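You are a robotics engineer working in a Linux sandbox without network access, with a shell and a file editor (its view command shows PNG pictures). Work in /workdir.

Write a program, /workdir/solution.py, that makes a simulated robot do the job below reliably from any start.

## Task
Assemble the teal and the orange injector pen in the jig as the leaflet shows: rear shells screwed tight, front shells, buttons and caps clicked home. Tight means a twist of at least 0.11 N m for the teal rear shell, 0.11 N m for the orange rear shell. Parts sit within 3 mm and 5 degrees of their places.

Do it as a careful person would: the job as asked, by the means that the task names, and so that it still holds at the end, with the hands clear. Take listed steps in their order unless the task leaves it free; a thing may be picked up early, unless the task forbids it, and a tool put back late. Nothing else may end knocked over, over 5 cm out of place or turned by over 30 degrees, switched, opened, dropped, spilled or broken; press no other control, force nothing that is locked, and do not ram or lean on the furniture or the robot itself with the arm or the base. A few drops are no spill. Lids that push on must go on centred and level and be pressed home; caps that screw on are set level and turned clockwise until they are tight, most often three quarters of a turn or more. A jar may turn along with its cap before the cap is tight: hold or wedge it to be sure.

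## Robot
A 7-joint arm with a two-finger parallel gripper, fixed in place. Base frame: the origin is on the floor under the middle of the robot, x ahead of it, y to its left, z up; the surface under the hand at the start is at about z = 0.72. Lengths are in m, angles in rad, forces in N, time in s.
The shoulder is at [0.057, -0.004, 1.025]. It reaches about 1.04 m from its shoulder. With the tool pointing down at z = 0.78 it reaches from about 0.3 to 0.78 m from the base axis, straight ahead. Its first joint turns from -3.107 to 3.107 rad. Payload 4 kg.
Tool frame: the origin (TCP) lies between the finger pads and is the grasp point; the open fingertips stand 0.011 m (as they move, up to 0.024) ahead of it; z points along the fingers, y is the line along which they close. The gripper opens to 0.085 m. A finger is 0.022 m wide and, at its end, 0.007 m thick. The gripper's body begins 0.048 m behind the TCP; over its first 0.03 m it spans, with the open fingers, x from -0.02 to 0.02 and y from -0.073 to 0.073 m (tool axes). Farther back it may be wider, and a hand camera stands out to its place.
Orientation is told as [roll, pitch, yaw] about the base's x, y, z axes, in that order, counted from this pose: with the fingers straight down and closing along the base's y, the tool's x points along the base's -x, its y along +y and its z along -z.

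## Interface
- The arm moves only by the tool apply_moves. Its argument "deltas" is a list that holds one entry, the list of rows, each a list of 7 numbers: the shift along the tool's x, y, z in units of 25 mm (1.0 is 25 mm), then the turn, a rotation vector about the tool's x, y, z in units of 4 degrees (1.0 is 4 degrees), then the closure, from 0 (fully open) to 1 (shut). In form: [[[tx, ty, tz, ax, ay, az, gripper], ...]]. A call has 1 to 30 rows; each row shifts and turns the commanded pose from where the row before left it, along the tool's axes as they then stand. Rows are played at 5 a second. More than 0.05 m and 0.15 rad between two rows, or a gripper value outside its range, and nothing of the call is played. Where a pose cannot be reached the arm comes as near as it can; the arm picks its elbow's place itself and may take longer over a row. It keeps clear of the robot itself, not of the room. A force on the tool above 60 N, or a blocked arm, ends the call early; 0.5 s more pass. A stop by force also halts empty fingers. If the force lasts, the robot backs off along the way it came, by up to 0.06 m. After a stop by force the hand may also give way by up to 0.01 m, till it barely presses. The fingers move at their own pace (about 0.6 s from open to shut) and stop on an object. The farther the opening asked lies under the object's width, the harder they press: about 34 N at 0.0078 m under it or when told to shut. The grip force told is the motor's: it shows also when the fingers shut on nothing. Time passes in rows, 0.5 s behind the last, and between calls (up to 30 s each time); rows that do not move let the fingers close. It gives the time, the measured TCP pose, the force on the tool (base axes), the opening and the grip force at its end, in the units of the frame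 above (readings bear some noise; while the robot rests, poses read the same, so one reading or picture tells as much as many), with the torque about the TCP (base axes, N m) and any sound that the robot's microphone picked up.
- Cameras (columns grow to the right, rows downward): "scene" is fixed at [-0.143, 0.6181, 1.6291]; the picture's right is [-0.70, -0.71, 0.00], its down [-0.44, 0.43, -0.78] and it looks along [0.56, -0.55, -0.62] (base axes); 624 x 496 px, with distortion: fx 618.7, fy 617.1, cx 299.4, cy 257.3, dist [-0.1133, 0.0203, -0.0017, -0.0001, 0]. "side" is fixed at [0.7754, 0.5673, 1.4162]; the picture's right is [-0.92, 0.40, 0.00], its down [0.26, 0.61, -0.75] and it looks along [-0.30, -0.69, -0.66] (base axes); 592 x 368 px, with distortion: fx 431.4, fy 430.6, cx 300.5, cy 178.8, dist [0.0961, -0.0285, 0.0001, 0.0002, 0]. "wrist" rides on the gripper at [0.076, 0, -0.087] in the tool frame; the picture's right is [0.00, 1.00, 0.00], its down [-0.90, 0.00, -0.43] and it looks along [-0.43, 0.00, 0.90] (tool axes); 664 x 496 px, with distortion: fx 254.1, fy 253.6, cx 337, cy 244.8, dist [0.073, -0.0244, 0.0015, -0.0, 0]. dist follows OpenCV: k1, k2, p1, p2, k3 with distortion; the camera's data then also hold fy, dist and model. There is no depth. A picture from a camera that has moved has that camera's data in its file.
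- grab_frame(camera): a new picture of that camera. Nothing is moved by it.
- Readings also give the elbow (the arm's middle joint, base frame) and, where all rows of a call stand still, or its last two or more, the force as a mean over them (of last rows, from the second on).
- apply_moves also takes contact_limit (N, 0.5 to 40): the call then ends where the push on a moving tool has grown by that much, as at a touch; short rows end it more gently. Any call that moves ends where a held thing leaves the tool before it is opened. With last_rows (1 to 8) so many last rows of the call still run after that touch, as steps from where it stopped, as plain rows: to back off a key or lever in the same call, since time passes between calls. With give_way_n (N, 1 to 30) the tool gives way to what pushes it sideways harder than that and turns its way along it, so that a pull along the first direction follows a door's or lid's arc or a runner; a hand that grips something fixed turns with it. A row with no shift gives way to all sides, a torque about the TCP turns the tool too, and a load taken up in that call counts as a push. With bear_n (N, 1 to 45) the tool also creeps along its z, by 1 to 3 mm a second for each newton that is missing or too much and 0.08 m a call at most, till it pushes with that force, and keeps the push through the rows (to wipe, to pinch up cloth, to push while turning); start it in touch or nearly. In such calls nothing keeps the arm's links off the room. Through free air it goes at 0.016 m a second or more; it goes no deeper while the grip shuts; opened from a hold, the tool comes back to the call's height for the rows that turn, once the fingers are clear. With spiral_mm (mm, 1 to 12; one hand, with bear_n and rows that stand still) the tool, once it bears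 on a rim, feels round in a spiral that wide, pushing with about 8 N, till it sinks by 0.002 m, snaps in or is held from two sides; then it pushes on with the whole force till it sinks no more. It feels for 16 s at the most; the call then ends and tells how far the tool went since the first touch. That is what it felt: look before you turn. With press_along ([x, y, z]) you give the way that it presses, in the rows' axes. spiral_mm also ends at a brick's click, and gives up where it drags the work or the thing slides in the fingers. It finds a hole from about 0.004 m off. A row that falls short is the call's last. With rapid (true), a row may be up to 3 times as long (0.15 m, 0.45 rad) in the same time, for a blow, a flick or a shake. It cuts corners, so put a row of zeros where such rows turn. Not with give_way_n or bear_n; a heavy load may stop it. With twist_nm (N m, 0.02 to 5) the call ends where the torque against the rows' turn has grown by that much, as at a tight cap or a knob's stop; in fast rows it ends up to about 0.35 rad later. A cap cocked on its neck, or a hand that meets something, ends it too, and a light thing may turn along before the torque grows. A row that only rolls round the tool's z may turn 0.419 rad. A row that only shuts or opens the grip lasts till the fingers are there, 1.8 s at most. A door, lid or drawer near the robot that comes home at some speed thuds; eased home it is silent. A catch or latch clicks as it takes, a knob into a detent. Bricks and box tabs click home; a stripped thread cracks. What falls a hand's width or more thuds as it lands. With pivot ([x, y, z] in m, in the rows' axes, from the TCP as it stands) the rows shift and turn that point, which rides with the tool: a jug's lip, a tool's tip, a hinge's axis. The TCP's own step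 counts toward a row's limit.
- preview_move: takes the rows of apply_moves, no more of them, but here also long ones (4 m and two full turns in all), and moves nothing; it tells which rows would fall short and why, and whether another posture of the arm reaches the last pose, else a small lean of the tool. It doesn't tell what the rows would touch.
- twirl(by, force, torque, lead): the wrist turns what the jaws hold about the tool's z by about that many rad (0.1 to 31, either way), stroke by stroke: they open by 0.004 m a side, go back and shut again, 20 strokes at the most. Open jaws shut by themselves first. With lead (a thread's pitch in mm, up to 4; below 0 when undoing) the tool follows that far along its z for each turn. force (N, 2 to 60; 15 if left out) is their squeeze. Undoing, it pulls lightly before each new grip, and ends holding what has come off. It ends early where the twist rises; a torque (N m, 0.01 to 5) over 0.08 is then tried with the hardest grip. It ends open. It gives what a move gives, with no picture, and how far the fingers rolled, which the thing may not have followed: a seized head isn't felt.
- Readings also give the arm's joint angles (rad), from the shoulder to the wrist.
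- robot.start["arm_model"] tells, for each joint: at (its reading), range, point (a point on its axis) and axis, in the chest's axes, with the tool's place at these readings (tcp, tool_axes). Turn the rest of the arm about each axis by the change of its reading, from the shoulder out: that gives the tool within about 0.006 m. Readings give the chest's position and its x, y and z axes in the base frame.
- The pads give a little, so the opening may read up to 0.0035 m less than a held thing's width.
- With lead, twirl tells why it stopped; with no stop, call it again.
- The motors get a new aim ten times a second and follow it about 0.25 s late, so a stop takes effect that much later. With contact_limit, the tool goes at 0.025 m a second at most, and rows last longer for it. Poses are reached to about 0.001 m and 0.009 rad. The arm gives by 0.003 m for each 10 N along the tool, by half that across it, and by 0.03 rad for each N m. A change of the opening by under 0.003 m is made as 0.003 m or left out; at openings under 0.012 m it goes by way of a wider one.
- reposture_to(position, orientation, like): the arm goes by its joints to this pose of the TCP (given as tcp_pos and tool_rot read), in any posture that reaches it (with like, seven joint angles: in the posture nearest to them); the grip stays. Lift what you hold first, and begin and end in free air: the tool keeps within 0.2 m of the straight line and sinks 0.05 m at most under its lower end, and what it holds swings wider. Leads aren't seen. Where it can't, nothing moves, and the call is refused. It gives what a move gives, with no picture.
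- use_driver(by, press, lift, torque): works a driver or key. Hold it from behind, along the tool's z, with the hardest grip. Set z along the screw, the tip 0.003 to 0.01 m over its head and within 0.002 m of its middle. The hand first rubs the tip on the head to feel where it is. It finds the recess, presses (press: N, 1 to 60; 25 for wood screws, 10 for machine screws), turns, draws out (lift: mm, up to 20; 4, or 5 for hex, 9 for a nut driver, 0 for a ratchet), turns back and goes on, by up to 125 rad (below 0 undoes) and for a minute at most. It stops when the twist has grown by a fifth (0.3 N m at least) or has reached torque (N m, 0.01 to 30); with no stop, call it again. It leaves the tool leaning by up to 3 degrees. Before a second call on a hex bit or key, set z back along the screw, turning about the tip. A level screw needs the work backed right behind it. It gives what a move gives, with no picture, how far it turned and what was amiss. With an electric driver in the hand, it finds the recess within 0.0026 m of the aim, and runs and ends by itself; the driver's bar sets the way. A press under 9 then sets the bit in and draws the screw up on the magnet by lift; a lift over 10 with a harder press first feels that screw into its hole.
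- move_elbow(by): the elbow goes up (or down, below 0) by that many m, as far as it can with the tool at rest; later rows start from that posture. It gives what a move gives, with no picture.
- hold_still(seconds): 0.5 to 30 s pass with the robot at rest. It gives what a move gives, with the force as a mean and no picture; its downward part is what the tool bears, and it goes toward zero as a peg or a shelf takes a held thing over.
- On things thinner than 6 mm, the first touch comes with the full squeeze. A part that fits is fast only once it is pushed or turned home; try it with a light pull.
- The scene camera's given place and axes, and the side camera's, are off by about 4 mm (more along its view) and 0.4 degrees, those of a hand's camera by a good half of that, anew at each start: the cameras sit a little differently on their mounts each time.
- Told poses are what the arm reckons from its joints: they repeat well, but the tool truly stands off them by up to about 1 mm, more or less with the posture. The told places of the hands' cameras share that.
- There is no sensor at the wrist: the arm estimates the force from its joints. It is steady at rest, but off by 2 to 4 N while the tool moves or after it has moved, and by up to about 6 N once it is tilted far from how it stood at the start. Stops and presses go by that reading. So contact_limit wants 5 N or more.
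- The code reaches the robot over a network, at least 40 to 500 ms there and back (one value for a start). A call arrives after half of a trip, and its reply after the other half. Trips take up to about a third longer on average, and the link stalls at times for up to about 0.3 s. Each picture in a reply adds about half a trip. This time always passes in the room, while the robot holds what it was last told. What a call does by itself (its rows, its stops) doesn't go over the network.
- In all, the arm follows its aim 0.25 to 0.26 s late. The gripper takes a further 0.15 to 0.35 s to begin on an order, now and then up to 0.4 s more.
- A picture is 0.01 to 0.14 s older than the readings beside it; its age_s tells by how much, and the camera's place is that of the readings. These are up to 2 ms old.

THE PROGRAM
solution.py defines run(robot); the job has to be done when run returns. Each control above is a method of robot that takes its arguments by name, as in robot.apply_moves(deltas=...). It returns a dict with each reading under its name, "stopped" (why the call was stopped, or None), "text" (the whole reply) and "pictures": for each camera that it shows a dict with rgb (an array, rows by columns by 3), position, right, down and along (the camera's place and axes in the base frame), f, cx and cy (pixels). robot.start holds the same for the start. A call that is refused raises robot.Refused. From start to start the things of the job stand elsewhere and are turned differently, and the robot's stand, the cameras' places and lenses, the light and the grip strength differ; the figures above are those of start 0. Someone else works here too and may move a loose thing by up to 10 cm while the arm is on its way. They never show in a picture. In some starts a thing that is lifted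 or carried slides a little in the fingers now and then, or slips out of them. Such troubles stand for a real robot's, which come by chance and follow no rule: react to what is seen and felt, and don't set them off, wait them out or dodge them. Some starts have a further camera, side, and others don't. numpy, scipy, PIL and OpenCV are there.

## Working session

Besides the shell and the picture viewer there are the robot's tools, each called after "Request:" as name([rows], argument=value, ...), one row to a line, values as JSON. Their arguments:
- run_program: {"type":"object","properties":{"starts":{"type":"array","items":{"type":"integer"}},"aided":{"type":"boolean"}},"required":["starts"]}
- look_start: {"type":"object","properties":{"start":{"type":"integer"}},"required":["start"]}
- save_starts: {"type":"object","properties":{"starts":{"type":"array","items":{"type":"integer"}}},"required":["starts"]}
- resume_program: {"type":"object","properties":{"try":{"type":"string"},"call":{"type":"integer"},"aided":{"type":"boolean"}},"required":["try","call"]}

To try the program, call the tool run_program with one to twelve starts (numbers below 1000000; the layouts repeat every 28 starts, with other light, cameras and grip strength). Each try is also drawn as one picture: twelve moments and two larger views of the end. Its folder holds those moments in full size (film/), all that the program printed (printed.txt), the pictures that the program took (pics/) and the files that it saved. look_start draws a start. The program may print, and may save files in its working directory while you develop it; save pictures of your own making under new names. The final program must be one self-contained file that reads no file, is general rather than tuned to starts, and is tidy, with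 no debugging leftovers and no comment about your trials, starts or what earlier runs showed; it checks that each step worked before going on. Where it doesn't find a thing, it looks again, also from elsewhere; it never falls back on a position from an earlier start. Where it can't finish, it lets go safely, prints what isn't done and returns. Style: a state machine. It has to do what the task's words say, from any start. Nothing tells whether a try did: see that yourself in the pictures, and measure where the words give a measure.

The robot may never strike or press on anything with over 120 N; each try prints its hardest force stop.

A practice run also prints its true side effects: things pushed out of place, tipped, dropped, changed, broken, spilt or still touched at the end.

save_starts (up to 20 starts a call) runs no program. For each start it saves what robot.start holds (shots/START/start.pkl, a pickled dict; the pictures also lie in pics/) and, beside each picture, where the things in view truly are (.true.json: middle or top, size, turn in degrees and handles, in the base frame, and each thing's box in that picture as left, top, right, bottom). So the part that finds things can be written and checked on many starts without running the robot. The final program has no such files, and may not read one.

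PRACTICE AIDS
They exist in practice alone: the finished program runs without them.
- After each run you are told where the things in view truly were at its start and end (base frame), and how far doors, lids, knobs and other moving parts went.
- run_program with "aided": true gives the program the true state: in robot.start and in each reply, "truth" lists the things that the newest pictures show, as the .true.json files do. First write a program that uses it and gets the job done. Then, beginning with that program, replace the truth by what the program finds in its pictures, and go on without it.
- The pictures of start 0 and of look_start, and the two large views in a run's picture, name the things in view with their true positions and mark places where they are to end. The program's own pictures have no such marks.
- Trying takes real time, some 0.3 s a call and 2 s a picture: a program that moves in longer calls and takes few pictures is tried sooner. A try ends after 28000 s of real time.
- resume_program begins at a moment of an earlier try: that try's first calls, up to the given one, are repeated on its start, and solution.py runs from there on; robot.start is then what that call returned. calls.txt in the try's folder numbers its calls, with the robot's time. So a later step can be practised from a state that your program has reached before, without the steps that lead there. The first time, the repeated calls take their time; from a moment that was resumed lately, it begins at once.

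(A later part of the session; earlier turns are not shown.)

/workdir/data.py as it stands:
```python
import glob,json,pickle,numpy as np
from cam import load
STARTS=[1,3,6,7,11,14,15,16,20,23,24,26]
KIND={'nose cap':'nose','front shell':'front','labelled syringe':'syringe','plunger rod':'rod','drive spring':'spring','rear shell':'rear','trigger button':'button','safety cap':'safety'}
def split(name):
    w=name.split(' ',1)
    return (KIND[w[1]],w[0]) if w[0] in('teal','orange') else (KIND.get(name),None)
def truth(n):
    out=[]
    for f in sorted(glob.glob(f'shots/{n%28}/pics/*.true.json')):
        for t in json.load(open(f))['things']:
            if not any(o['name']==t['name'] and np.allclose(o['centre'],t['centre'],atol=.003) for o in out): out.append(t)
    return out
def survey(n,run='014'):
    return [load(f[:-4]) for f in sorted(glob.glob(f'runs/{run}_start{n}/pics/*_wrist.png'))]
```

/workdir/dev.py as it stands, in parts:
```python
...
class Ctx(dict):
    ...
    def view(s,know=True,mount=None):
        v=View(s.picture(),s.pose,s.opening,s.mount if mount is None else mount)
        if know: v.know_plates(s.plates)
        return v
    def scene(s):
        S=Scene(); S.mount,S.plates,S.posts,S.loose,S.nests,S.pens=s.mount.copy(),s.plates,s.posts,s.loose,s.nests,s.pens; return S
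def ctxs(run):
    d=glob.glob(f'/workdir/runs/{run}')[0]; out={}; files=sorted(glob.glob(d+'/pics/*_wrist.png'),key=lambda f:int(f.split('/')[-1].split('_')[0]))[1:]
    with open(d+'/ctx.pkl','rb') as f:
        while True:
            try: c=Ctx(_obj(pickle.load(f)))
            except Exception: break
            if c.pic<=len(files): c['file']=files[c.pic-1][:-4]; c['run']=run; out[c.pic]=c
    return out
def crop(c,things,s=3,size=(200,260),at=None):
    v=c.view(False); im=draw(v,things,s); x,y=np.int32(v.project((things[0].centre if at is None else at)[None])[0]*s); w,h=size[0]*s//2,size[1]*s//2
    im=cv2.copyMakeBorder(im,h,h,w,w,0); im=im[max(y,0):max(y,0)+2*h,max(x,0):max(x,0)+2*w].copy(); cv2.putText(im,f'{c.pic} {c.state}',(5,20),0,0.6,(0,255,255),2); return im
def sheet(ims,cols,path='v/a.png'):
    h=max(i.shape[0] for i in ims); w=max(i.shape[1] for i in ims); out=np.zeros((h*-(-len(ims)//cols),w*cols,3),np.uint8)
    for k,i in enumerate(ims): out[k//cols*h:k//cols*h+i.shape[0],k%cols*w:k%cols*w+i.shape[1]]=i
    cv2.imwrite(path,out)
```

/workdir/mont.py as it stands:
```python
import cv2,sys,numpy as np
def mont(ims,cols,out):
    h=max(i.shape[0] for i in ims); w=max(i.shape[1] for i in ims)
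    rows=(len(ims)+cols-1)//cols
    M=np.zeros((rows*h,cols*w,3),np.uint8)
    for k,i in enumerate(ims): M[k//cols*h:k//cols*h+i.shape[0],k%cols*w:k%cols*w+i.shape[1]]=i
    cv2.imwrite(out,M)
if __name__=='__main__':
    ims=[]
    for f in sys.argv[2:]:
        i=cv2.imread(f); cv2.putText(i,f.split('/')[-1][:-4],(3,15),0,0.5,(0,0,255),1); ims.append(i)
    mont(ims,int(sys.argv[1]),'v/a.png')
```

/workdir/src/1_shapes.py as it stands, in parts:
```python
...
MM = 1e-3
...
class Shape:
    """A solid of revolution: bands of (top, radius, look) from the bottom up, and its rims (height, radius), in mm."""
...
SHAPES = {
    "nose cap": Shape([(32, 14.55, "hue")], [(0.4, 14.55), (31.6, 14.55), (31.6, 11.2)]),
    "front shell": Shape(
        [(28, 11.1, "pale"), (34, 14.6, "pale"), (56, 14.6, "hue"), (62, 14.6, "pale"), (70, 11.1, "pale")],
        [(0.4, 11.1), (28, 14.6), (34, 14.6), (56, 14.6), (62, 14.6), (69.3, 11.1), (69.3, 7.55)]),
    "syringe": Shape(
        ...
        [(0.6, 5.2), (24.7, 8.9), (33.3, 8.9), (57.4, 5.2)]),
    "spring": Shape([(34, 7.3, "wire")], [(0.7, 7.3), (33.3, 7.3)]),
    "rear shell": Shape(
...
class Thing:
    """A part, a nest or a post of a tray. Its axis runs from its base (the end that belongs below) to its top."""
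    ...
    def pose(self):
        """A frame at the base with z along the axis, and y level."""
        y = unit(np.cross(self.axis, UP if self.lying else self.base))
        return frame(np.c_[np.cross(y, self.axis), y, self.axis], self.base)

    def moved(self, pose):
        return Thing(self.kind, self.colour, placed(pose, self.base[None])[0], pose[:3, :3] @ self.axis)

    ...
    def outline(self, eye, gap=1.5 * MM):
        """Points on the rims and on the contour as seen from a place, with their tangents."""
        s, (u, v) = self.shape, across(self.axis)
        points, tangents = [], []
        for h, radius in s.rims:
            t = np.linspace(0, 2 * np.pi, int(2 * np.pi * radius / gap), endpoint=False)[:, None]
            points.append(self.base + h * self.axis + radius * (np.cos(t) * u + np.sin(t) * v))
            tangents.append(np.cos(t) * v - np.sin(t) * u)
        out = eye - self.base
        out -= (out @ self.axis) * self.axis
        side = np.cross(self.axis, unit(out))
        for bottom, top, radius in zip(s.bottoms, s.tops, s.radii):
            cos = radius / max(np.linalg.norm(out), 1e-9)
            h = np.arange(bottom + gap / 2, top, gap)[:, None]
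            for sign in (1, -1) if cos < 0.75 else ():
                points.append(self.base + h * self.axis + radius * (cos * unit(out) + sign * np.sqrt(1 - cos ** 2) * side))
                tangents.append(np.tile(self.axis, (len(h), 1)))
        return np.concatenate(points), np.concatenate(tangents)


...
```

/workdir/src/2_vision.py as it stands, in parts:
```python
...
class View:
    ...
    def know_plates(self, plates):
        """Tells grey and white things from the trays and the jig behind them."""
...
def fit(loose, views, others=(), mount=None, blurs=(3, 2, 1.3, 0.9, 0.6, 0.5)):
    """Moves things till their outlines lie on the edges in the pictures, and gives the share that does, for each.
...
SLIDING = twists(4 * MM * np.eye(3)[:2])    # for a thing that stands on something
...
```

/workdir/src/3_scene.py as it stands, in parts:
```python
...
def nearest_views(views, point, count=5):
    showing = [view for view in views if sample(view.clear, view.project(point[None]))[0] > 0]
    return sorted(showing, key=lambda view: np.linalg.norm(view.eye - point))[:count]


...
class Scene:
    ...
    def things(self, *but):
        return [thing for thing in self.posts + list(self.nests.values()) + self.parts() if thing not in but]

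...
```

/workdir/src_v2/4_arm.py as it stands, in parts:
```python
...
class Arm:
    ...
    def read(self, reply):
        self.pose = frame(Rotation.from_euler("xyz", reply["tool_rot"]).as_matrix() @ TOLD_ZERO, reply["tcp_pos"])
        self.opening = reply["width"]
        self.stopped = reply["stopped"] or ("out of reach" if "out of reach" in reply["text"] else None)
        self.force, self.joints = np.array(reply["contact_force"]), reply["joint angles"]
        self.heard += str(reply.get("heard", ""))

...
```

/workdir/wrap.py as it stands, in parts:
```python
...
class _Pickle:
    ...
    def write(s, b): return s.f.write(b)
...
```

```bash
cd /workdir
for s in 24 17; do echo "=== $s"; grep -v '^$' runs/022_start$s/printed.txt | awk "/choose.*'spring'/{f=1} /choose.*'rear/{f=0} f{print}" | grep -v "^     [a-z]" | cut -c1-230 | head -60; done
```

```text
=== 24
choose [call 239 t 407.0 cpu 81] ('spring', 'teal')
   spring at [783.0, 178.0, 737.0] ax [0.0, 0.0, 1.0] -> [725.0, 139.0, 836.0] ax [0.0, 0.0, 1.0] tilt 10 base [-10.0, 0.0, 55.0] room [12.0, 12.0] drop 0.0 pick [0.15, -0.09, -0.52] place [0.17, -0.0, -0.0]
approach [call 239 t 407.0 cpu 88] 
      call 240 t 415.9 rows 1 {} p [713.4, -61.7, 875.9] F [-0.7, 0.2, 1.1] Mz 0.14 w 26.8 ff 0.1  
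   pic 76 recognise spring 0.62 (0.82, 0.47, 1.0) base [782.9, 179.2, 720.0] true-est [1.1, -0.2, 0.0] tilt 0 yaw -36.0 
   pic 77 recognise spring 0.55 (0.86, 0.36, 2.0) base [783.1, 177.4, 720.0] true-est [0.9, 1.6, 0.0] tilt 0 yaw -36.0 
grasp [call 244 t 421.1 cpu 89] 
      call 245 t 422.9 rows 2 {'contact_limit': 10} p [782.9, 177.5, 776.3] F [1.4, -0.2, 1.6] Mz -0.22 w 26.8 ff 0.0  
      call 246 t 424.3 rows 1 {} p [783.5, 178.2, 779.9] F [-0.3, 0.3, 4.4] Mz -0.21 w 5.6 ff 0.2  
Setback in state grasp: the spring is not gripped
recover [call 246 t 424.3 cpu 89] 
      call 247 t 425.2 rows 1 {} p [783.5, 178.2, 779.8] F [-0.4, 0.4, 4.6] Mz -0.21 w 5.6 ff 0.1  
begin [call 248 t 429.4 cpu 89] 
      call 249 t 430.4 rows 0 reposture_to p [487.1, 110.4, 1029.4] F [1.7, -1.4, -0.8] Mz -0.11 w 5.6 ff 0.0  
      call 250 t 432.3 rows 1 {} p [487.1, 110.4, 1030.4] F [1.6, -1.2, -0.4] Mz -0.13 w 84.8 ff 0.0  
survey [call 250 t 432.3 cpu 89] 
   mount [1.1, 2.4, 2.4, 2.1, -3.9, -0.0] missing [] posts 16
choose [call 297 t 512.2 cpu 109] ('spring', 'teal')
   spring at [783.0, 175.0, 737.0] ax [0.0, 0.0, 1.0] -> [725.0, 139.0, 836.0] ax [0.0, 0.0, 1.0] tilt 10 base [-10.0, 0.0, 55.0] room [12.0, 12.0] drop 0.0 pick [0.15, -0.09, -0.52] place [0.17, -0.0, -0.0]
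approach [call 297 t 512.2 cpu 115] 
      call 298 t 531.6 rows 1 {} p [712.3, -62.1, 875.6] F [0.1, -1.7, 0.6] Mz -0.08 w 27.2 ff 0.1  
   pic 101 recognise spring 0.59 (0.77, 0.45, 1.0) base [782.9, 175.6, 720.0] true-est [1.1, 0.4, 0.0] tilt 0 yaw -33.0 
   pic 102 recognise spring 0.51 (0.85, 0.31, 2.0) base [783.0, 175.0, 720.0] true-est [1.0, 1.0, 0.0] tilt 0 yaw -33.0 
grasp [call 302 t 536.4 cpu 116] 
      call 303 t 538.1 rows 2 {'contact_limit': 10} p [783.2, 175.3, 776.1] F [0.6, -2.9, 2.1] Mz -0.06 w 27.2 ff 0.1  
      call 304 t 539.4 rows 1 {} p [783.2, 175.3, 776.4] F [1.4, -2.6, 2.6] Mz -0.13 w 16.0 ff 32.9  
carry [call 304 t 539.4 cpu 116] 
line_up [call 305 t 542.3 cpu 116] 
   pic 103 held 0.24/0.4 0.12/5.9 0.17/2.9 now [-0.0, 0.0, 0.1] true-est [0.8, 1.6, 0.2] tilt 1 yaw -5.0
   pic 103 pen [725.5, 139.0] true-est [0.5, 1.0, 0.0] tilt 0 yaw -118.0
   pic 104 held 0.27/1.0 0.16/6.2 0.17/4.0 now [-0.0, 0.0, 0.1] true-est [1.1, 1.1, 0.6] tilt 1 yaw -5.0
   pic 104 pen [725.8, 139.0] true-est [0.2, 1.0, 0.0] tilt 0 yaw -118.0
insert [call 309 t 546.1 cpu 117] 
      call 310 t 548.3 rows 2 {'contact_limit': 8} p [726.1, 139.4, 891.7] F [-0.3, -1.3, 3.2] Mz -0.05 w 16.0 ff 32.3  
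release [call 310 t 548.3 cpu 117] 
      call 311 t 549.6 rows 1 {} p [725.7, 139.5, 889.3] F [-0.3, -0.4, 0.8] Mz -0.02 w 26.8 ff 0.0  
check [call 312 t 550.9 cpu 117] 
   pic 105 recognise spring 0.33 (0.3, 0.36, 0.0) base [726.1, 139.3, 837.5] true-est [0.9, -0.3, -1.5] tilt 0 yaw -5.0 absent rear s 0.12 dz 1.5
   pic 106 recognise spring 0.48 (0.63, 0.36, 0.3) base [726.3, 139.3, 837.3] true-est [0.7, -0.3, -1.3] tilt 0 yaw -5.0 absent rear s 0.09 dz 1.3
choose [call 316 t 556.6 cpu 118] ('spring', 'orange')
   spring at [587.0, 394.0, 737.0] ax [0.0, 0.0, 1.0] -> [726.0, 49.0, 836.0] ax [0.0, 0.0, 1.0] tilt 0 base [0.0, 0.0, 32.0] room [12.0, 12.0] drop 0.0 pick [-0.0, 0.0, 0.0] place [-0.0, 0.0, -0.52]
approach [call 316 t 556.6 cpu 120] 
      call 317 t 560.0 rows 1 {} p [693.7, 31.6, 884.8] F [-0.6, 2.0, 0.4] Mz -0.14 w 26.8 ff 0.0  
   pic 107 recognise spring 0.62 (0.87, 0.45, 1.0) base [586.6, 393.1, 720.0] true-est [-0.6, 1.9, 0.0] tilt 0 yaw -73.0 
   pic 108 recognise spring 0.60 (0.92, 0.39, 2.0) base [586.2, 393.2, 720.0] true-est [-0.2, 1.8, 0.0] tilt 0 yaw -73.0 
grasp [call 321 t 565.4 cpu 121] 
      call 322 t 568.0 rows 2 {'contact_limit': 10} p [586.2, 392.8, 751.4] F [1.2, -0.6, 0.4] Mz -0.01 w 26.8 ff 0.0  
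      call 323 t 569.3 rows 1 {} p [586.1, 392.8, 752.5] F [1.1, -0.4, 1.2] Mz -0.05 w 15.2 ff 32.3  
carry [call 323 t 569.3 cpu 121] 
line_up [call 324 t 573.7 cpu 121] 
   pic 109 held 0.43/0.4 0.26/2.8 0.29/0.5 now [0.2, 0.0, 0.7] true-est [0.6, 1.3, 0.5] tilt 0 yaw -134.0
   pic 109 pen [725.6, 49.0] true-est [0.4, 1.0, 0.0] tilt 0 yaw -54.0
   pic 110 held 0.29/0.9 0.16/4.2 0.33/0.9 now [0.2, 0.0, 0.7] true-est [0.4, 0.7, 0.3] tilt 0 yaw -134.0
   pic 110 pen [725.5, 48.9] true-est [0.5, 1.1, 0.0] tilt 0 yaw -54.0
insert [call 328 t 577.5 cpu 122] 
      call 329 t 579.7 rows 2 {'contact_limit': 8} p [725.4, 49.6, 868.0] F [-1.0, -0.8, 5.6] Mz -0.04 w 15.2 ff 32.4  
release [call 329 t 579.7 cpu 122] 
      call 330 t 581.0 rows 1 {} p [725.2, 49.5, 866.1] F [-0.2, -1.0, 2.0] Mz -0.06 w 26.4 ff 0.1  
check [call 331 t 582.2 cpu 122] 
   pic 111 recognise spring 0.53 (0.69, 0.41, 0.2) base [726.2, 49.2, 835.5] true-est [-0.2, 0.8, 0.5] tilt 0 yaw -133.0 absent rear s 0.11 dz -0.5
=== 17
choose [call 231 t 449.5 cpu 87] ('spring', 'teal')
   spring at [543.0, -104.0, 737.0] ax [0.0, 0.0, 1.0] -> [575.0, 39.0, 836.0] ax [0.0, 0.0, 1.0] tilt 0 base [6.0, 0.0, 53.0] room [12.0, 12.0] drop 0.0 pick [-0.0, 0.0, 0.53] place [-0.0, 0.0, 0.79]
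approach [call 231 t 449.5 cpu 91] 
      call 232 t 456.2 rows 1 {} p [516.3, -145.6, 875.9] F [-0.1, -0.6, -0.2] Mz 0.03 w 27.2 ff 0.1  
   pic 74 recognise spring 0.65 (0.81, 0.52, 1.0) base [541.5, -102.7, 720.0] true-est [1.5, 0.7, 0.0] tilt 0 yaw -166.0 
   pic 75 recognise spring 0.56 (0.84, 0.37, 2.0) base [541.3, -102.8, 720.0] true-est [1.7, 0.8, 0.0] tilt 0 yaw -166.0 
grasp [call 236 t 461.5 cpu 92] 
      call 237 t 463.7 rows 2 {'contact_limit': 10} p [536.9, -104.5, 772.5] F [-0.4, 0.3, -1.2] Mz 0.21 w 26.8 ff 0.0  
      call 238 t 465.2 rows 1 {} p [536.9, -104.4, 772.8] F [-0.5, 0.3, -0.9] Mz 0.21 w 15.6 ff 23.3  
carry [call 238 t 465.2 cpu 92] 
line_up [call 239 t 468.3 cpu 92] 
   pic 76 held 0.46/1.4 0.22/4.0 0.31/1.8 now [-0.8, 0.0, 0.2] true-est [0.7, 2.2, 0.3] tilt 0 yaw -135.0
   pic 76 pen [575.6, 39.3] true-est [-0.6, 0.7, 0.0] tilt 0 yaw -116.0
   pic 77 held 0.49/1.4 0.40/2.3 0.34/2.0 now [-0.8, 0.0, 0.2] true-est [0.9, 1.7, 0.5] tilt 0 yaw -135.0
   pic 77 pen [575.9, 39.5] true-est [-0.9, 0.5, 0.0] tilt 0 yaw -116.0
insert [call 243 t 472.8 cpu 93] 
      call 244 t 475.0 rows 2 {'contact_limit': 8} p [573.6, 35.9, 902.3] F [1.2, 0.2, 0.9] Mz 0.14 w 15.2 ff 23.4  stopped in row 2: the force on the tool changed by as much as was asked; the commanded pose now lies on the ro
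      call 245 t 492.4 rows 8 {'bear_n': 8, 'spiral_mm': 3} p [573.1, 33.6, 899.3] F [0.4, 0.2, 6.6] Mz -0.12 w 15.2 ff 23.4  
      call 247 t 495.4 rows 2 {'contact_limit': 8} p [573.2, 32.6, 897.6] F [-0.3, -1.5, -1.6] Mz 0.05 w 15.2 ff 23.0  stopped in row 2: the force on the tool changed by as much as was asked; the commanded pose now lies on the ro
Setback in state insert: the spring is caught above its place
recover [call 247 t 495.4 cpu 93] 
      call 248 t 496.4 rows 1 {} p [571.2, 31.9, 898.3] F [-1.5, -2.0, -2.0] Mz 0.03 w 15.2 ff 23.6  
carry [call 248 t 496.4 cpu 93] 
line_up [call 249 t 499.5 cpu 93] 
   pic 78 held 0.26/0.9 0.07/5.6 0.12/1.0 now [-0.8, 0.0, 0.2] true-est [-1.2, 0.5, 5.8] tilt 11 yaw -161.0
   pic 79 held 0.29/0.9 0.14/9.6 0.13/0.3 now [-0.8, 0.0, 0.2] true-est [-1.5, 0.4, 5.8] tilt 10 yaw -161.0
insert [call 253 t 504.1 cpu 93] 
      call 254 t 506.1 rows 2 {'contact_limit': 8} p [536.6, -104.3, 769.2] F [-0.9, -1.0, -1.5] Mz 0.11 w 15.2 ff 23.2  
release [call 254 t 506.1 cpu 93] 
      call 255 t 507.6 rows 1 {} p [537.4, -104.7, 769.6] F [-1.2, -0.2, -0.9] Mz 0.14 w 26.8 ff 0.1  
check [call 256 t 509.0 cpu 93] 
   pic 80 recognise spring 0.56 (0.88, 0.36, 1.0) base [537.3, -104.0, 720.0] true-est [-0.3, -0.0, 0.0] tilt 0 yaw -160.0 
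choose [call 258 t 511.6 cpu 94] ('spring', 'teal')
recover [call 258 t 511.6 cpu 94] 
      call 259 t 513.4 rows 1 {} p [533.2, -214.1, 854.4] F [0.3, 0.1, 0.9] Mz -0.02 w 26.8 ff 0.1  
begin [call 260 t 519.0 cpu 94] 
      call 261 t 521.2 rows 0 reposture_to p [464.2, -185.3, 1030.4] F [-0.7, -0.8, 0.3] Mz 0.04 w 26.8 ff 0.0  
      call 262 t 523.0 rows 1 {} p [464.2, -185.2, 1030.1] F [-0.6, -0.7, 0.2] Mz 0.04 w 85.2 ff 0.1  
survey [call 262 t 523.0 cpu 94] 
   mount [-0.0, 1.5, 0.9, 0.0, -1.3, 5.8] missing [] posts 16
choose [call 308 t 608.6 cpu 112] ('spring', 'teal')
   spring at [538.0, -105.0, 737.0] ax [0.0, 0.0, 1.0] -> [576.0, 40.0, 836.0] ax [0.0, 0.0, 1.0] tilt 0 base [0.0, 0.0, 42.0] room [12.0, 12.0] drop 0.0 pick [-0.0, 0.0, 0.26] place [-0.0, 0.0, 0.79]
approach [call 308 t 608.6 cpu 115] 
      call 309 t 622.6 rows 1 {} p [631.3, 46.3, 875.7] F [-0.2, 1.4, 0.0] Mz 0.03 w 26.4 ff 0.1  
   pic 104 recognise spring 0.65 (0.91, 0.46, 1.0) base [536.1, -104.0, 720.0] true-est [0.9, 0.0, 0.0] tilt 0 yaw -160.0 
   pic 105 recognise spring 0.55 (0.9, 0.33, 2.0) base [535.6, -104.0, 720.0] true-est [1.4, 0.0, 0.0] tilt 0 yaw -160.0 
choose [call 313 t 628.3 cpu 115] ('spring', 'teal')
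   spring at [536.0, -104.0, 737.0] ax [0.0, 0.0, 1.0] -> [576.0, 40.0, 836.0] ax [0.0, 0.0, 1.0] tilt 0 base [0.0, 0.0, 42.0] room [12.0, 12.0] drop 0.0 pick [-0.0, 0.0, 0.52] place [-0.0, 0.0, 0.79]
approach [call 313 t 628.3 cpu 118] 
      call 314 t 632.6 rows 1 {} p [535.6, -104.3, 787.4] F [-1.1, -0.2, -1.3] Mz 0.09 w 26.4 ff 0.1  
   pic 106 recognise spring 0.63 (0.87, 0.46, 1.0) base [536.1, -104.0, 720.0] true-est [0.9, -0.0, 0.0] tilt 0 yaw -160.0 
   pic 107 recognise spring 0.49 (0.79, 0.31, 2.0) base [534.6, -104.5, 720.0] true-est [2.4, 0.5, 0.0] tilt 0 yaw -160.0 
grasp [call 318 t 637.6 cpu 119] 
      call 319 t 640.3 rows 2 {'contact_limit': 10} p [534.8, -104.9, 762.5] F [0.3, -1.3, -2.6] Mz 0.17 w 26.4 ff 0.1  
      call 320 t 641.7 rows 1 {} p [534.7, -104.7, 762.4] F [0.2, -1.3, -2.6] Mz 0.17 w 15.6 ff 25.8  
carry [call 320 t 641.7 cpu 119] 
line_up [call 321 t 645.1 cpu 119] 
   pic 108 held 0.58/0.3 0.51/4.1 0.45/1.4 now [0.2, 0.0, 0.2] true-est [1.1, 3.1, 0.1] tilt 0 yaw -130.0
   pic 108 pen [575.7, 39.5] true-est [-0.7, 0.5, 0.0] tilt 0 yaw -117.0
   pic 109 held 0.51/0.6 0.42/3.9 0.41/2.1 now [0.2, 0.0, 0.2] true-est [1.3, 2.2, 0.2] tilt 0 yaw -130.0
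```

```bash
cd /workdir && cat dry.py dry2.py dry3.py; cat dev.py | head -70
```

```text
from dev import *
import itertools
RACK=None
def true_scene(n):
    T=true_things(truth(n)); S=Scene()
    for t in T:
        if t.tilt>45:
            c=t.centre; t.axis=level(np.radians(t.yaw-90.)); t.base=c-t.axis*t.shape.length/2
    S.loose=T
    for col in COLOURS:
        P={t.kind:t.centre[:2] for t in T if t.colour==col}; best=None
        items=[(np.array(p)*MM,P[k]) for p,_,k in TRAY_PLACES if k]
        for (a,A),(b,B) in itertools.combinations(items,2):
            for m in (1,-1):
                f=np.array([1,m]); h=np.arctan2(*(B-A)[::-1])-np.arctan2(*((b-a)*f)[::-1]); pl=Plate(np.zeros(2),h,TRAY_HALF); pl.middle=A-pl.place(a*f)
                e=sum(min(np.linalg.norm(pl.place(x*f)-X),.005) for x,X in items)
                if best is None or e<best[0]: best=(e,pl)
        S.plates.append(best[1])
    j=np.array(pickle.load(open('/workdir/jigs.pkl','rb'))[n]); S.plates.append(Plate(j,np.pi/2,JIG_HALF))
    S.nests={c:Thing('nest',c,np.r_[j+(0,dy),PLATE],UP) for c,dy in zip(COLOURS,(.045,-.045))}
    S.set_posts(); xy=grid(CLUTTER_CELL); S.table=(xy[...,0]>.27)&(xy[...,1]<.47)
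    return S
if __name__=='__main__':
    far=[]
    for n in range(28):
        S=true_scene(n); out=[]
        for p in S.loose:
            d=min(np.linalg.norm(p.centre[:2]-q.base[:2]) for q in S.nests.values())
            if d<.08: out.append(f'{p.kind[:7]} {d*1e3:.0f}' + (' on' if p.base[2]>.725 else ''))
            far.append((round(min(pl.outside(p.centre[:2]) for pl in S.plates),3),n,p.kind,round(np.linalg.norm(p.centre[:2]),3)))
        print(n,out)
    print(sorted(far)[-6:]); print(sorted(far,key=lambda f:f[3])[-6:])
from dry import *
from multiprocessing import Pool
def run_one(arg):
    n,flip=arg; cv2.setNumThreads(1); S=true_scene(n); out=[]; t0=time.process_time(); worst=(0,'')
    try: S.clutter=pickle.load(open(f'v/clut{n}.pkl','rb'))
    except Exception: pass
    for p in S.loose:
        if p.lying and flip: p.flip()
    plan=Relief.plan; last={}
    def spy(self,*a):
        m=plan(self,*a)
        if m: m.cost=self.cost
        return m
    Relief.plan=spy
    for kind in PARTS:
        for col in COLOURS:
            seat=S.seat(kind,col)
            if kind=='rear shell': seat.base=seat.base+6*MM*UP
            for k in range(8):
                m=next_move(S,seat)
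                if m is None: Relief.plan=plan; return f'{n} {flip} NO MOVE for {seat} '+'; '.join(out)
                S.forget(m.part); a,b=stance_of(np.array([m.pick.pose,m.place.pose])); tilt=np.degrees(np.arctan2(m.grip.axis[0],-m.grip.axis[2]))
                d=f'{m.part.kind[:6]} c{m.cost:.0f} t{tilt:.0f}'+(f' drop{m.place.drop*1e3:.0f}' if m.place.drop else '')
                if m.goal is seat:
                    S.pens[col].append(S.seat(kind,col))
                    if m.cost>9 or abs(tilt)>25 or m.place.drop: out.append(d)
                    break
                S.loose.append(m.goal); out.append(('PARK ' if m.goal.upright else 'LAY ')+d)
            else: Relief.plan=plan; return f'{n} {flip} LOOP '+'; '.join(out)
    Relief.plan=plan
    return f'{n} {flip} {time.process_time()-t0:.0f}s '+'; '.join(out)
if __name__=='__main__':
    args=[(n,0) for n in range(28)]+[(n,1) for n in (6,15,16,26)] if len(sys.argv)<2 else [(int(a),f) for a in sys.argv[1:] for f in (0,1)]
    with Pool(2) as P:
        for r in P.imap(run_one,args): print(r,flush=True)
from dry import *
from multiprocessing import Pool
def one(arg):
    kind,post=arg; cv2.setNumThreads(1); S=true_scene(2); p=[q for q in S.loose if q.kind==kind][0]; S.forget(p)
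    place=next(Relief(S).asides(p)).base; res=[]; t0=time.process_time()
    for ang in ((0,) if post=='inv' else (0,1.6,3.1)):
        L,R=p.shape.length,p.shape.radius
        q=Thing(kind,p.colour,place+L*UP,-UP) if post=='inv' else Thing(kind,p.colour,place+R*UP-level(np.array(ang+0.))*L/2,level(np.array(ang+0.)))
        out=[]
        for k in range(4):
            S.loose.append(q); rel=Relief(S,q); m=None
            for g in rel.asides(q):
                m=rel.plan(q,g)
                if m: break
            S.forget(q)
            if not m: out.append('NONE'); break
            out.append(f"{'up' if m.goal.upright else 'lay'} c{rel.cost:.0f} t{np.degrees(np.arctan2(m.grip.axis[0],-m.grip.axis[2])):.0f} w{m.width*1e3:.0f}"); q=m.goal
            if q.upright: break
        res.append(' > '.join(out))
    return f'{kind} {post} {time.process_time()-t0:.0f}s: '+' | '.join(res)
if __name__=='__main__':
    with Pool(2) as P:
        for r in P.imap(one,[(k,p) for k in PARTS for p in ('lying','inv')]): print(r,flush=True)
import glob,time,sys
for f in sorted(glob.glob('/workdir/src/*.py')): exec(compile(open(f).read(),f,'exec'))
from data import *
from mont import mont
def tool_of(p):
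    y=np.array(p['right']); z=unit(-0.429*np.array(p['down'])+0.9033*np.array(p['along'])); R=np.c_[np.cross(y,z),y,z]
    return np.array(p['position'])-R@[0.076,0,-0.087],R
def view_of(p,opening=0.085,mount=np.zeros(6)): return View(p,frame(*tool_of(p)[::-1]),opening,mount)
NAME={'nose':'nose cap','front':'front shell','syringe':'syringe','rod':'plunger rod','spring':'spring','rear':'rear shell','button':'trigger button','safety':'safety cap'}
def true_things(T):
    out=[]
    for t in T:
        k,c=split(t['name'])
        if k is None: continue
        th=Thing(NAME[k],c,np.zeros(3),UP.copy()); th.base=np.array(t['centre'])-UP*th.shape.length/2; th.tilt=t['tilt']; th.yaw=t['yaw']; out.append(th)
    return out
def bgr(v): return np.clip(v.image[...,::-1],0,255).astype(np.uint8).copy()
def draw(v,things,s=1,im=None):
    im=cv2.resize(bgr(v),None,fx=s,fy=s,interpolation=cv2.INTER_CUBIC) if im is None else im
    for t in things:
        P,_=edge_points(v,t,[])
        for x,y in (v.project(P)+0.5)*s-0.5: cv2.circle(im,(int(round(x)),int(round(y))),0,(255,0,255),-1)
    return im
import pickle
def _obj(o):
    if isinstance(o,tuple) and len(o)==2 and o[0] in('Thing','Plate','Move','Spot'):
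        x=object.__new__(globals()[o[0]]); x.__dict__.update({k:_obj(v) for k,v in o[1].items()}); return x
    if isinstance(o,list): return [_obj(v) for v in o]
    if isinstance(o,dict): return {k:_obj(v) for k,v in o.items()}
    return o
class Ctx(dict):
    __getattr__=dict.__getitem__
    def picture(s): return load(s.file)
    def view(s,know=True,mount=None):
        v=View(s.picture(),s.pose,s.opening,s.mount if mount is None else mount)
        if know: v.know_plates(s.plates)
        return v
    def scene(s):
        S=Scene(); S.mount,S.plates,S.posts,S.loose,S.nests,S.pens=s.mount.copy(),s.plates,s.posts,s.loose,s.nests,s.pens; return S
def ctxs(run):
    d=glob.glob(f'/workdir/runs/{run}')[0]; out={}; files=sorted(glob.glob(d+'/pics/*_wrist.png'),key=lambda f:int(f.split('/')[-1].split('_')[0]))[1:]
    with open(d+'/ctx.pkl','rb') as f:
        while True:
            try: c=Ctx(_obj(pickle.load(f)))
            except Exception: break
            if c.pic<=len(files): c['file']=files[c.pic-1][:-4]; c['run']=run; out[c.pic]=c
    return out
def crop(c,things,s=3,size=(200,260),at=None):
    v=c.view(False); im=draw(v,things,s); x,y=np.int32(v.project((things[0].centre if at is None else at)[None])[0]*s); w,h=size[0]*s//2,size[1]*s//2
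    im=cv2.copyMakeBorder(im,h,h,w,w,0); im=im[max(y,0):max(y,0)+2*h,max(x,0):max(x,0)+2*w].copy(); cv2.putText(im,f'{c.pic} {c.state}',(5,20),0,0.6,(0,255,255),2); return im
def sheet(ims,cols,path='v/a.png'):
    h=max(i.shape[0] for i in ims); w=max(i.shape[1] for i in ims); out=np.zeros((h*-(-len(ims)//cols),w*cols,3),np.uint8)
    for k,i in enumerate(ims): out[k//cols*h:k//cols*h+i.shape[0],k%cols*w:k%cols*w+i.shape[1]]=i
    cv2.imwrite(path,out)
```

```bash
cd /workdir && cat > t42.py <<'E'
from dev import *
import collections
NM={'syringe':'labelled syringe','spring':'drive spring'}
rows=collections.defaultdict(list)
for run in sorted(glob.glob(f'runs/{sys.argv[1]}_start*')):
    C=ctxs(run[5:])
    for k,c in C.items():
        if c.state!='line_up' or (k+1 in C and C[k+1].state=='line_up') or c.held is None or not c.truth: continue
        h=c.held.moved(c.pose); nm=((h.colour+' ') if h.colour else '')+NM.get(h.kind,h.kind)
        T=[t for t in c.truth if t['name']==nm]
        if not T: continue
        t=min(T,key=lambda t:np.linalg.norm(np.array(t['centre'])-h.centre)); e=np.array(t['centre'])-h.centre
        n=c.nests[c.todo[0][1]]; tn=np.round((n.base[:2]-[0.025,0])/[0.05,1e-3])*[0.05,1e-3]+[0.025,0]
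        P=[t for t in c.truth if t['name']==c.todo[0][1]+' nose cap' and np.linalg.norm(np.array(t['centre'][:2])-n.base[:2])<.004 and h.kind!='nose cap']
        if not P or np.linalg.norm((h.centre-n.base)[:2])>.01: continue
        pe=np.r_[np.array(P[0]['centre'][:2])-n.base[:2],0]
        rel=(e-pe)@c.pose[:3,:3]*1e3
        rows[h.kind].append((run[14:],k,*np.round(rel,1)))
for k,r in rows.items():
    a=np.array([x[2:] for x in r]); print(k,len(r),'mean',a.mean(0).round(2),'sd',a.std(0).round(2),'max',abs(a).max(0))
    if k=='spring': print([tuple(map(str,x)) for x in r])
E
OMP_NUM_THREADS=1 python3 t42.py 022
```

```text
front shell 20 mean [ 0.01 -0.01 -0.2 ] sd [0.52 0.48 0.6 ] max [1.1 1.  1.9]
syringe 20 mean [-0.21 -0.09 -0.23] sd [0.69 0.35 0.34] max [2.  0.8 0.7]
plunger rod 20 mean [-0.15 -0.02 -0.15] sd [0.55 0.39 0.31] max [1.2 0.8 0.7]
spring 20 mean [ 0.94  0.1  -0.18] sd [1.04 0.32 1.34] max [3.  0.8 3.2]
[('1', '85', '1.8', '-0.1', '-3.0'), ('1', '90', '-0.9', '0.4', '0.3'), ('15', '81', '0.9', '-0.3', '-0.5'), ('15', '86', '1.0', '-0.4', '0.3'), ('16', '81', '-0.8', '0.0', '2.1'), ('16', '86', '-0.2', '0.8', '2.5'), ('17', '109', '2.5', '0.4', '-0.2'), ('17', '114', '2.0', '-0.1', '-0.9'), ('20', '80', '1.0', '0.4', '-0.7'), ('20', '85', '1.4', '-0.3', '-0.6'), ('23', '82', '0.1', '0.3', '-0.3'), ('23', '87', '0.8', '0.4', '-0.3'), ('24', '104', '0.8', '-0.0', '-0.5'), ('24', '110', '0.1', '0.3', '-0.3'), ('26', '83', '2.7', '0.0', '1.9'), ('26', '89', '0.8', '-0.5', '-3.2'), ('3', '75', '0.9', '0.4', '0.1'), ('3', '80', '0.6', '0.0', '0.3'), ('6', '81', '3.0', '0.2', '-0.5'), ('6', '86', '0.2', '0.1', '-0.0')]
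rear shell 18 mean [ 0.47  0.06 -0.42] sd [0.55 0.66 0.53] max [1.4 1.5 2.2]
trigger button 16 mean [ 0.19  0.11 -0.48] sd [0.44 0.51 0.49] max [1.1 1.2 1.6]
safety cap 16 mean [-0.07  0.09 -0.36] sd [0.53 0.56 0.28] max [1.6 1.1 0.8]
```

```bash
cd /workdir && cat > t43.py <<'E'
from dev import *
ims=[]
for run,pics in (('022_start17',(106,107,109)),('022_start6',(78,79,81)),('022_start26',(80,81,83))):
    C=ctxs(run)
    for k in pics:
        c=C[k]; th=c.held.moved(c.pose) if c.held else c.move.part
        ims.append(crop(c,[th],s=5,size=(80,80)))
sheet(ims,3)
E
OMP_NUM_THREADS=1 python3 t43.py
```

```text
(no output)
```

View /workdir/v/a.png

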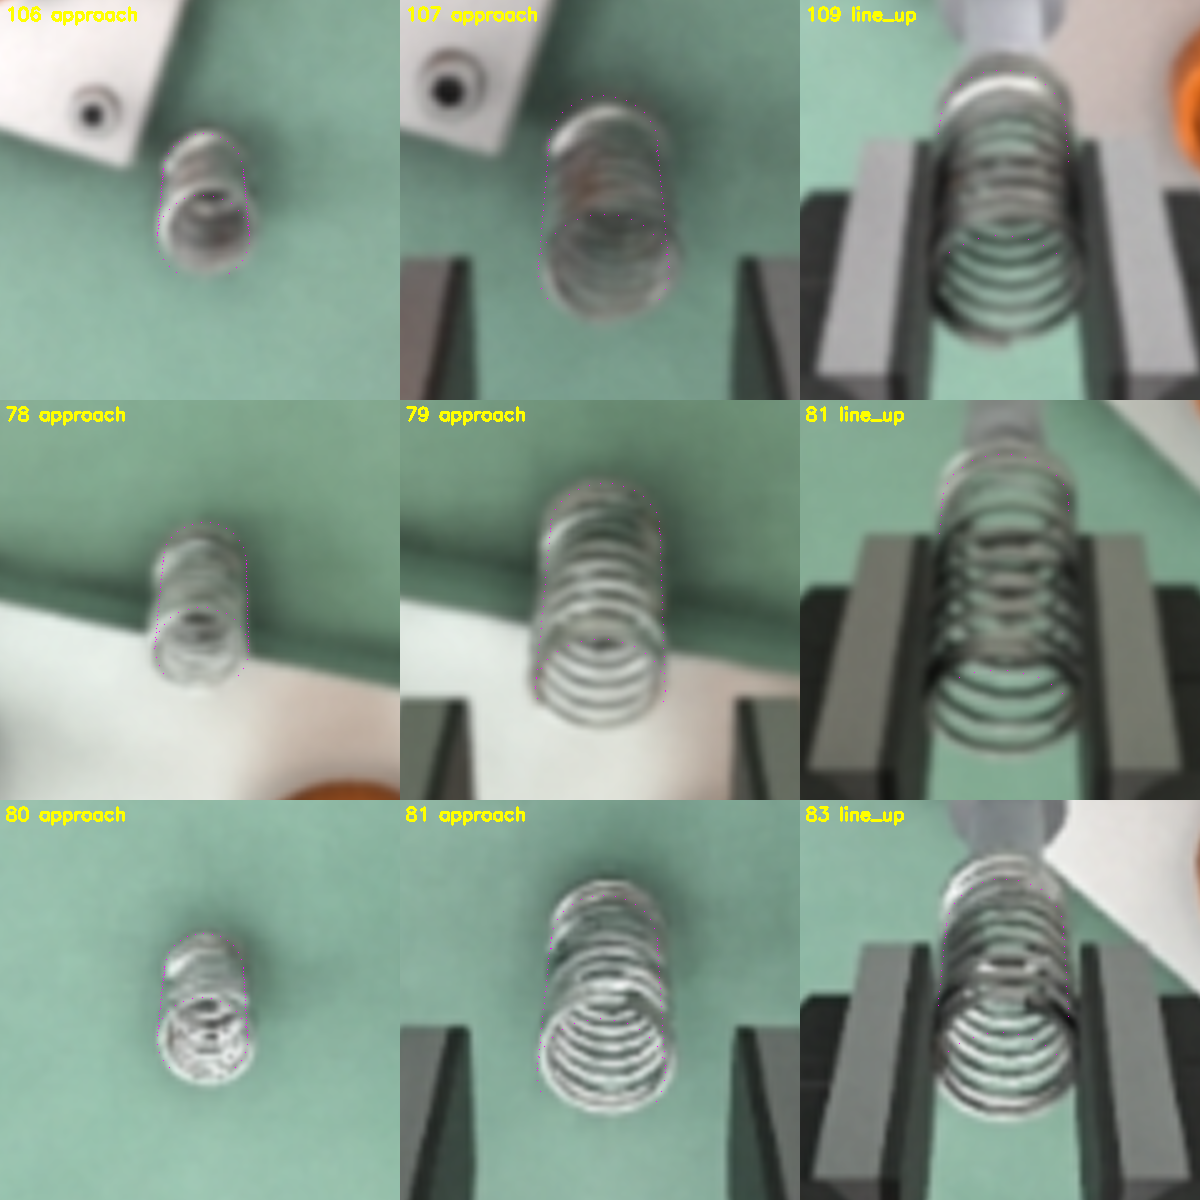

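```bash
cd /workdir && cat > t44.py <<'E'
from dev import *
from multiprocessing import Pool
def one(run):
    cv2.setNumThreads(1)
    C=ctxs(run); first=[k for k in C if C[k].state!='survey'][0]; S=C[first].scene()
    views=[C[k].view(False,S.mount) for k in range(1,first)]
    for v in views: v.know_plates(S.plates)
    T=[t for k in range(1,first) for t in C[k].truth]
    def err(p):
        nm=((p.colour+' ') if p.colour else '')+{'syringe':'labelled syringe','spring':'drive spring'}.get(p.kind,p.kind)
        t=min([t for t in T if t['name']==nm],key=lambda t:np.linalg.norm(np.array(t['centre'])-p.centre)); return (np.array(t['centre'])-p.centre)[:2]*1e3
    others=np.array([err(p) for p in S.loose if p.kind not in('spring',) and p.upright]); out=[]
    sh=SHAPES['spring']; rims=sh.rims
    for p in S.loose:
        if p.kind=='spring' and p.upright:
            near=sorted([q for q in S.loose if q.kind!='spring' and q.upright],key=lambda q:np.linalg.norm(q.centre-p.centre))[:4]; bias=np.mean([err(q) for q in near],0)
            row=[err(p)-bias]
            for r,rad,n in ((np.zeros((0,2)),7.3,5),(np.zeros((0,2)),7.6,5),(np.zeros((0,2)),7.6,9),(np.array([(0.3,7.6),(33.7,7.6)])*MM,7.6,5)):
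                sh.rims=r; sh.radii[:]=rad*MM; q=p.moved(np.eye(4))
                fit([([q],SLIDING)],nearest_views(views,q.centre,n),S.things(p)); row.append(err(q)-bias)
            sh.rims=rims; sh.radii[:]=7.3*MM; out.append(np.concatenate(row))
    return run,others.mean(0),others.std(0),out
if __name__=='__main__':
    o=Thing.outline
    def outline(s,eye,gap=1.5*MM):
        try: return o(s,eye,gap)
        except ValueError: return np.zeros((0,3)),np.zeros((0,3))
    Thing.outline=outline
    R=[]
    with Pool(2) as P:
        for run,m,s,out in P.imap(one,[r[5:] for r in sorted(glob.glob('runs/022_start*'))]):
            print(run,m.round(1),s.round(1)); R+=out
            for r in out: print('   ',r.round(1))
    print(np.sqrt((np.array(R)**2).mean(0)).round(2))
E
OMP_NUM_THREADS=1 python3 t44.py; nproc
```

```text
022_start1 [ 0.  -0.1] [0.3 0.2]
    [ 1.1 -1.   1.2 -1.6  1.1 -1.3  0.6 -0.1  1.2 -0.4]
    [-0.1  1.1 -1.6 -1.1 -0.2 -1.2 -0.2 -0.9 -0.5  0.9]
022_start15 [-0.1 -0.6] [0.2 0.4]
    [-1.3 -0.  -0.7 -0.4 -0.3 -0.5  0.1 -0.4 -0.9 -0.3]
    [ 0.5 -0.5 -0.9  0.2  0.3  0.1  0.5 -0.1  0.5 -0.2]
022_start16 [-0.2  0.2] [0.4 0.4]
    [-0.5  0.9  0.1 -0.2 -0.6  0.4 -0.5  0.3  0.3 -0.4]
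022_start17 [-0.2  0.9] [0.6 0.3]
    [1.2 1.2 0.7 0.6 0.7 0.5 0.6 0.5 0.8 0.7]
    [ 0.2  1.   0.3  0.9 -0.4 -0.  -0.3 -0.2 -0.6  0.5]
022_start20 [-0.  -0.2] [0.3 0.2]
    [ 0.1 -1.1  1.1 -0.   0.1 -0.   0.2 -0.1  0.9 -0.2]
    [ 0.2  0.2  0.5  0.1  0.1 -0.3  0.1 -0.3 -0.1 -0.2]
022_start23 [-0.4  0. ] [0.3 0.2]
    [-0.6  0.8 -0.3  0.1 -0.1  0.9 -0.1  1.  -0.3  1.1]
    [-0.3  0.9 -0.2  1.4 -0.   0.5 -0.1  0.6 -0.1  0.7]
022_start24 [0.4 1.4] [0.7 0.3]
    [ 0.8 -0.4  0.7 -0.5  0.7 -0.1  0.5 -0.2  0.6 -0.2]
    [-1.2 -1.  -0.9 -0.5 -0.9 -0.4 -0.1 -0.2 -1.  -0.4]
022_start26 [-0.5 -0.5] [0.2 0.5]
    [-0.4 -0.9 -0.2 -0.8 -0.5 -0.1 -0.3 -0.1 -0.1 -0.3]
022_start3 [-0.1  0.2] [0.3 0.4]
    [ 1.3  0.7  0.8 -0.8 -0.4 -0.  -0.4 -0.   1.3  0.9]
    [-0.4  0.4 -0.1  0.   0.5 -0.4  0.5 -0.4 -0.   0.2]
022_start6 [0.1 0.1] [0.3 0.1]
    [-1.   0.2 -0.6  0.9 -0.6  0.7  0.4  0.1 -0.4  0.6]
    [-0.4  0.8  0.6  0.   0.1  0.   0.1  0.  -0.6  0.2]
[0.77 0.8  0.76 0.73 0.52 0.57 0.37 0.41 0.68 0.54]
2
```

```bash
cd /workdir && cat reg.py; cat scan2.py; ls runs | tr '\n' ' '
```

```text
from dev import *
from multiprocessing import Pool
def views_of(key):
    if key[:3]=='014':
        n=int(key.split('start')[1]); return [view_of(p) for p in survey(n)[1:]],n
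    C=ctxs(key); S=[c for c in C.values() if c.state=='survey'][:19]
    return [c.view(False,np.zeros(6)) for c in S],int(key.split('start')[1])
def one(key):
    cv2.setNumThreads(1); t0=time.process_time(); views,n=views_of(key); S=Scene()
    if not S.lay_out(views): return f'{key} NO LAYOUT'
    [v.know_plates(S.plates) for v in views]; S.take_stock(views); S.map_clutter(views); out=[]; T=true_things(truth(n))
    def match(p): return [t for t in T if (t.kind,t.colour)==(p.kind,p.colour) and np.linalg.norm(t.centre-p.centre)<.006 and (t.tilt>45)==(abs(p.axis[2])<.5) and p.axis[2]>-.5]
    for t in T:
        if not any(t in match(p) for p in S.loose):
            u=Thing(t.kind,t.colour,t.base.copy(),UP.copy()); r=S.rate(u,views,[v.without(S.posts+list(S.nests.values())) for v in views],[]); out.append(f'MISS {t} {np.round(t.centre*1e3)} would {r:.2f} {u.dbg}')
    out+=[f'FALSE {p} {np.round(p.centre*1e3)} {np.round(p.axis,1)} {p.score:.2f} {p.dbg}' for p in S.loose if not match(p)]
    good=[p for p in S.loose if match(p)]; low=min(good,key=lambda p:p.score); err=max(good,key=lambda p:np.linalg.norm(match(p)[0].centre-p.centre))
    fal=[(s,p) for s,p in S.rated if not match(p) and not any(overlap(p,q) for q in good)]; f=max(fal,key=lambda r:r[0]) if fal else None
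    pickle.dump(S.clutter,open(f'v/clut{n%28}.pkl','wb'))
    return f"{key} {time.process_time()-t0:.0f}s low {low} {low.score:.2f} err {err} {np.linalg.norm(match(err)[0].centre-err.centre)*1e3:.1f} false {f and (round(f[0],2),str(f[1]),np.round(f[1].centre*1e3).tolist())} "+' '.join('\n     '+o for o in out)
if __name__=='__main__':
    keys=[d[5:] for a in sys.argv[1:] for d in sorted(glob.glob('runs/'+a))]
    with Pool(2) as P:
        for r in P.imap(one,keys): print(r.replace('np.float64',''),flush=True)
import re,sys,glob,numpy as np,collections
P=collections.defaultdict(list);A=collections.defaultdict(list);D=collections.defaultdict(list);H=collections.defaultdict(list);N=collections.Counter();AP=collections.defaultdict(list)
for d in sorted(glob.glob('runs/'+sys.argv[1]+'*')):
    L=[l for l in open(d+'/printed.txt') if l.strip()]; st=''; first=False
    for l in L:
        if not l.startswith(' '): st=l.split()[0]; first=True; N[st]+=1
        m=re.search(r'recognise (?:teal |orange )?([a-z ]+) ([\d.]+) \(',l)
        if m and st=='check':
            if first: P[m[1]].append(float(m[2]))
            first=False
            a=re.search(r'absent (\w+) +\w* *([\d.]+) dz ([-\d.]+)',l)
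            if a: A[a[1]].append(float(a[2])); D[m[1]].append(float(a[3]))
        if m and st=='approach': AP[m[1]].append(float(m[2]))
for k in P: print(f'{k:15} present',np.sort(P[k])[:5],'med',np.median(P[k]).round(2),'dz',(min(D[k]),max(D[k])) if D[k] else '','approach',np.sort(AP[k])[:3])
for k in A: print(k,'absent',np.sort(A[k])[-5:])
print(N)
003_start2 004_start0 005_start0 006_start2 007_start15 008_start2 009_start2 010_start2 011_start2 012_start2 013_start2 014_start1 014_start11 014_start14 014_start15 014_start16 014_start20 014_start23 014_start24 014_start26 014_start3 014_start6 014_start7 015_start1 015_start2 015_start3 016_start0 016_start2 016_start7 017_start0 017_start1 017_start11 017_start15 017_start16 017_start20 017_start24 017_start26 017_start3 017_start6 018_start15 019_start15 020_start26 021_start11 022_start1 022_start15 022_start16 022_start17 022_start20 022_start23 022_start24 022_start26 022_start3 022_start6 023_start20 024_start20 025_start20 
```

```bash
cd /workdir && python3 - <<'E'
import re
p='src/1_shapes.py'; s=open(p).read()
s=s.replace('''Shape([(34, 7.3, "wire")], [(0.7, 7.3), (33.3, 7.3)]),''','''Shape([(34, 7.6, "wire")], []),''')
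s=s.replace('''        points, tangents = [], []
        for h, radius in s.rims:''','''        points, tangents = [np.zeros((0, 3))], [np.zeros((0, 3))]
        for h, radius in s.rims:''')
open(p,'w').write(s)
E
export OMP_NUM_THREADS=1; time python3 reg.py '022_start*' '016_start*' 017_start11 014_start14 2>&1 | cut -c1-220
```

```text
022_start1 29s low plunger rod 0.42 err spring 2.5 false None 
022_start15 30s low spring 0.53 err orange trigger button 1.2 false None 
022_start16 23s low spring 0.50 err spring 1.2 false None 
022_start17 24s low plunger rod 0.54 err orange safety cap 1.6 false None 
022_start20 22s low spring 0.45 err spring 1.5 false None 
022_start23 22s low spring 0.44 err spring 1.3 false None 
022_start24 23s low plunger rod 0.48 err orange rear shell 2.3 false None 
022_start26 27s low spring 0.43 err spring 1.5 false None 
022_start3 25s low plunger rod 0.54 err orange rear shell 0.8 false None 
022_start6 26s low spring 0.55 err plunger rod 1.3 false None 
016_start0 24s low spring 0.58 err orange front shell 1.3 false None 
016_start2 23s low plunger rod 0.52 err teal nose cap 0.7 false None 
016_start7 27s low spring 0.55 err plunger rod 1.6 false None 
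017_start11 32s low plunger rod 0.53 err plunger rod 1.0 false None 
014_start14 24s low plunger rod 0.56 err orange rear shell 0.7 false None 
real	3m19.172s
user	6m11.942s
sys	0m8.914s
```

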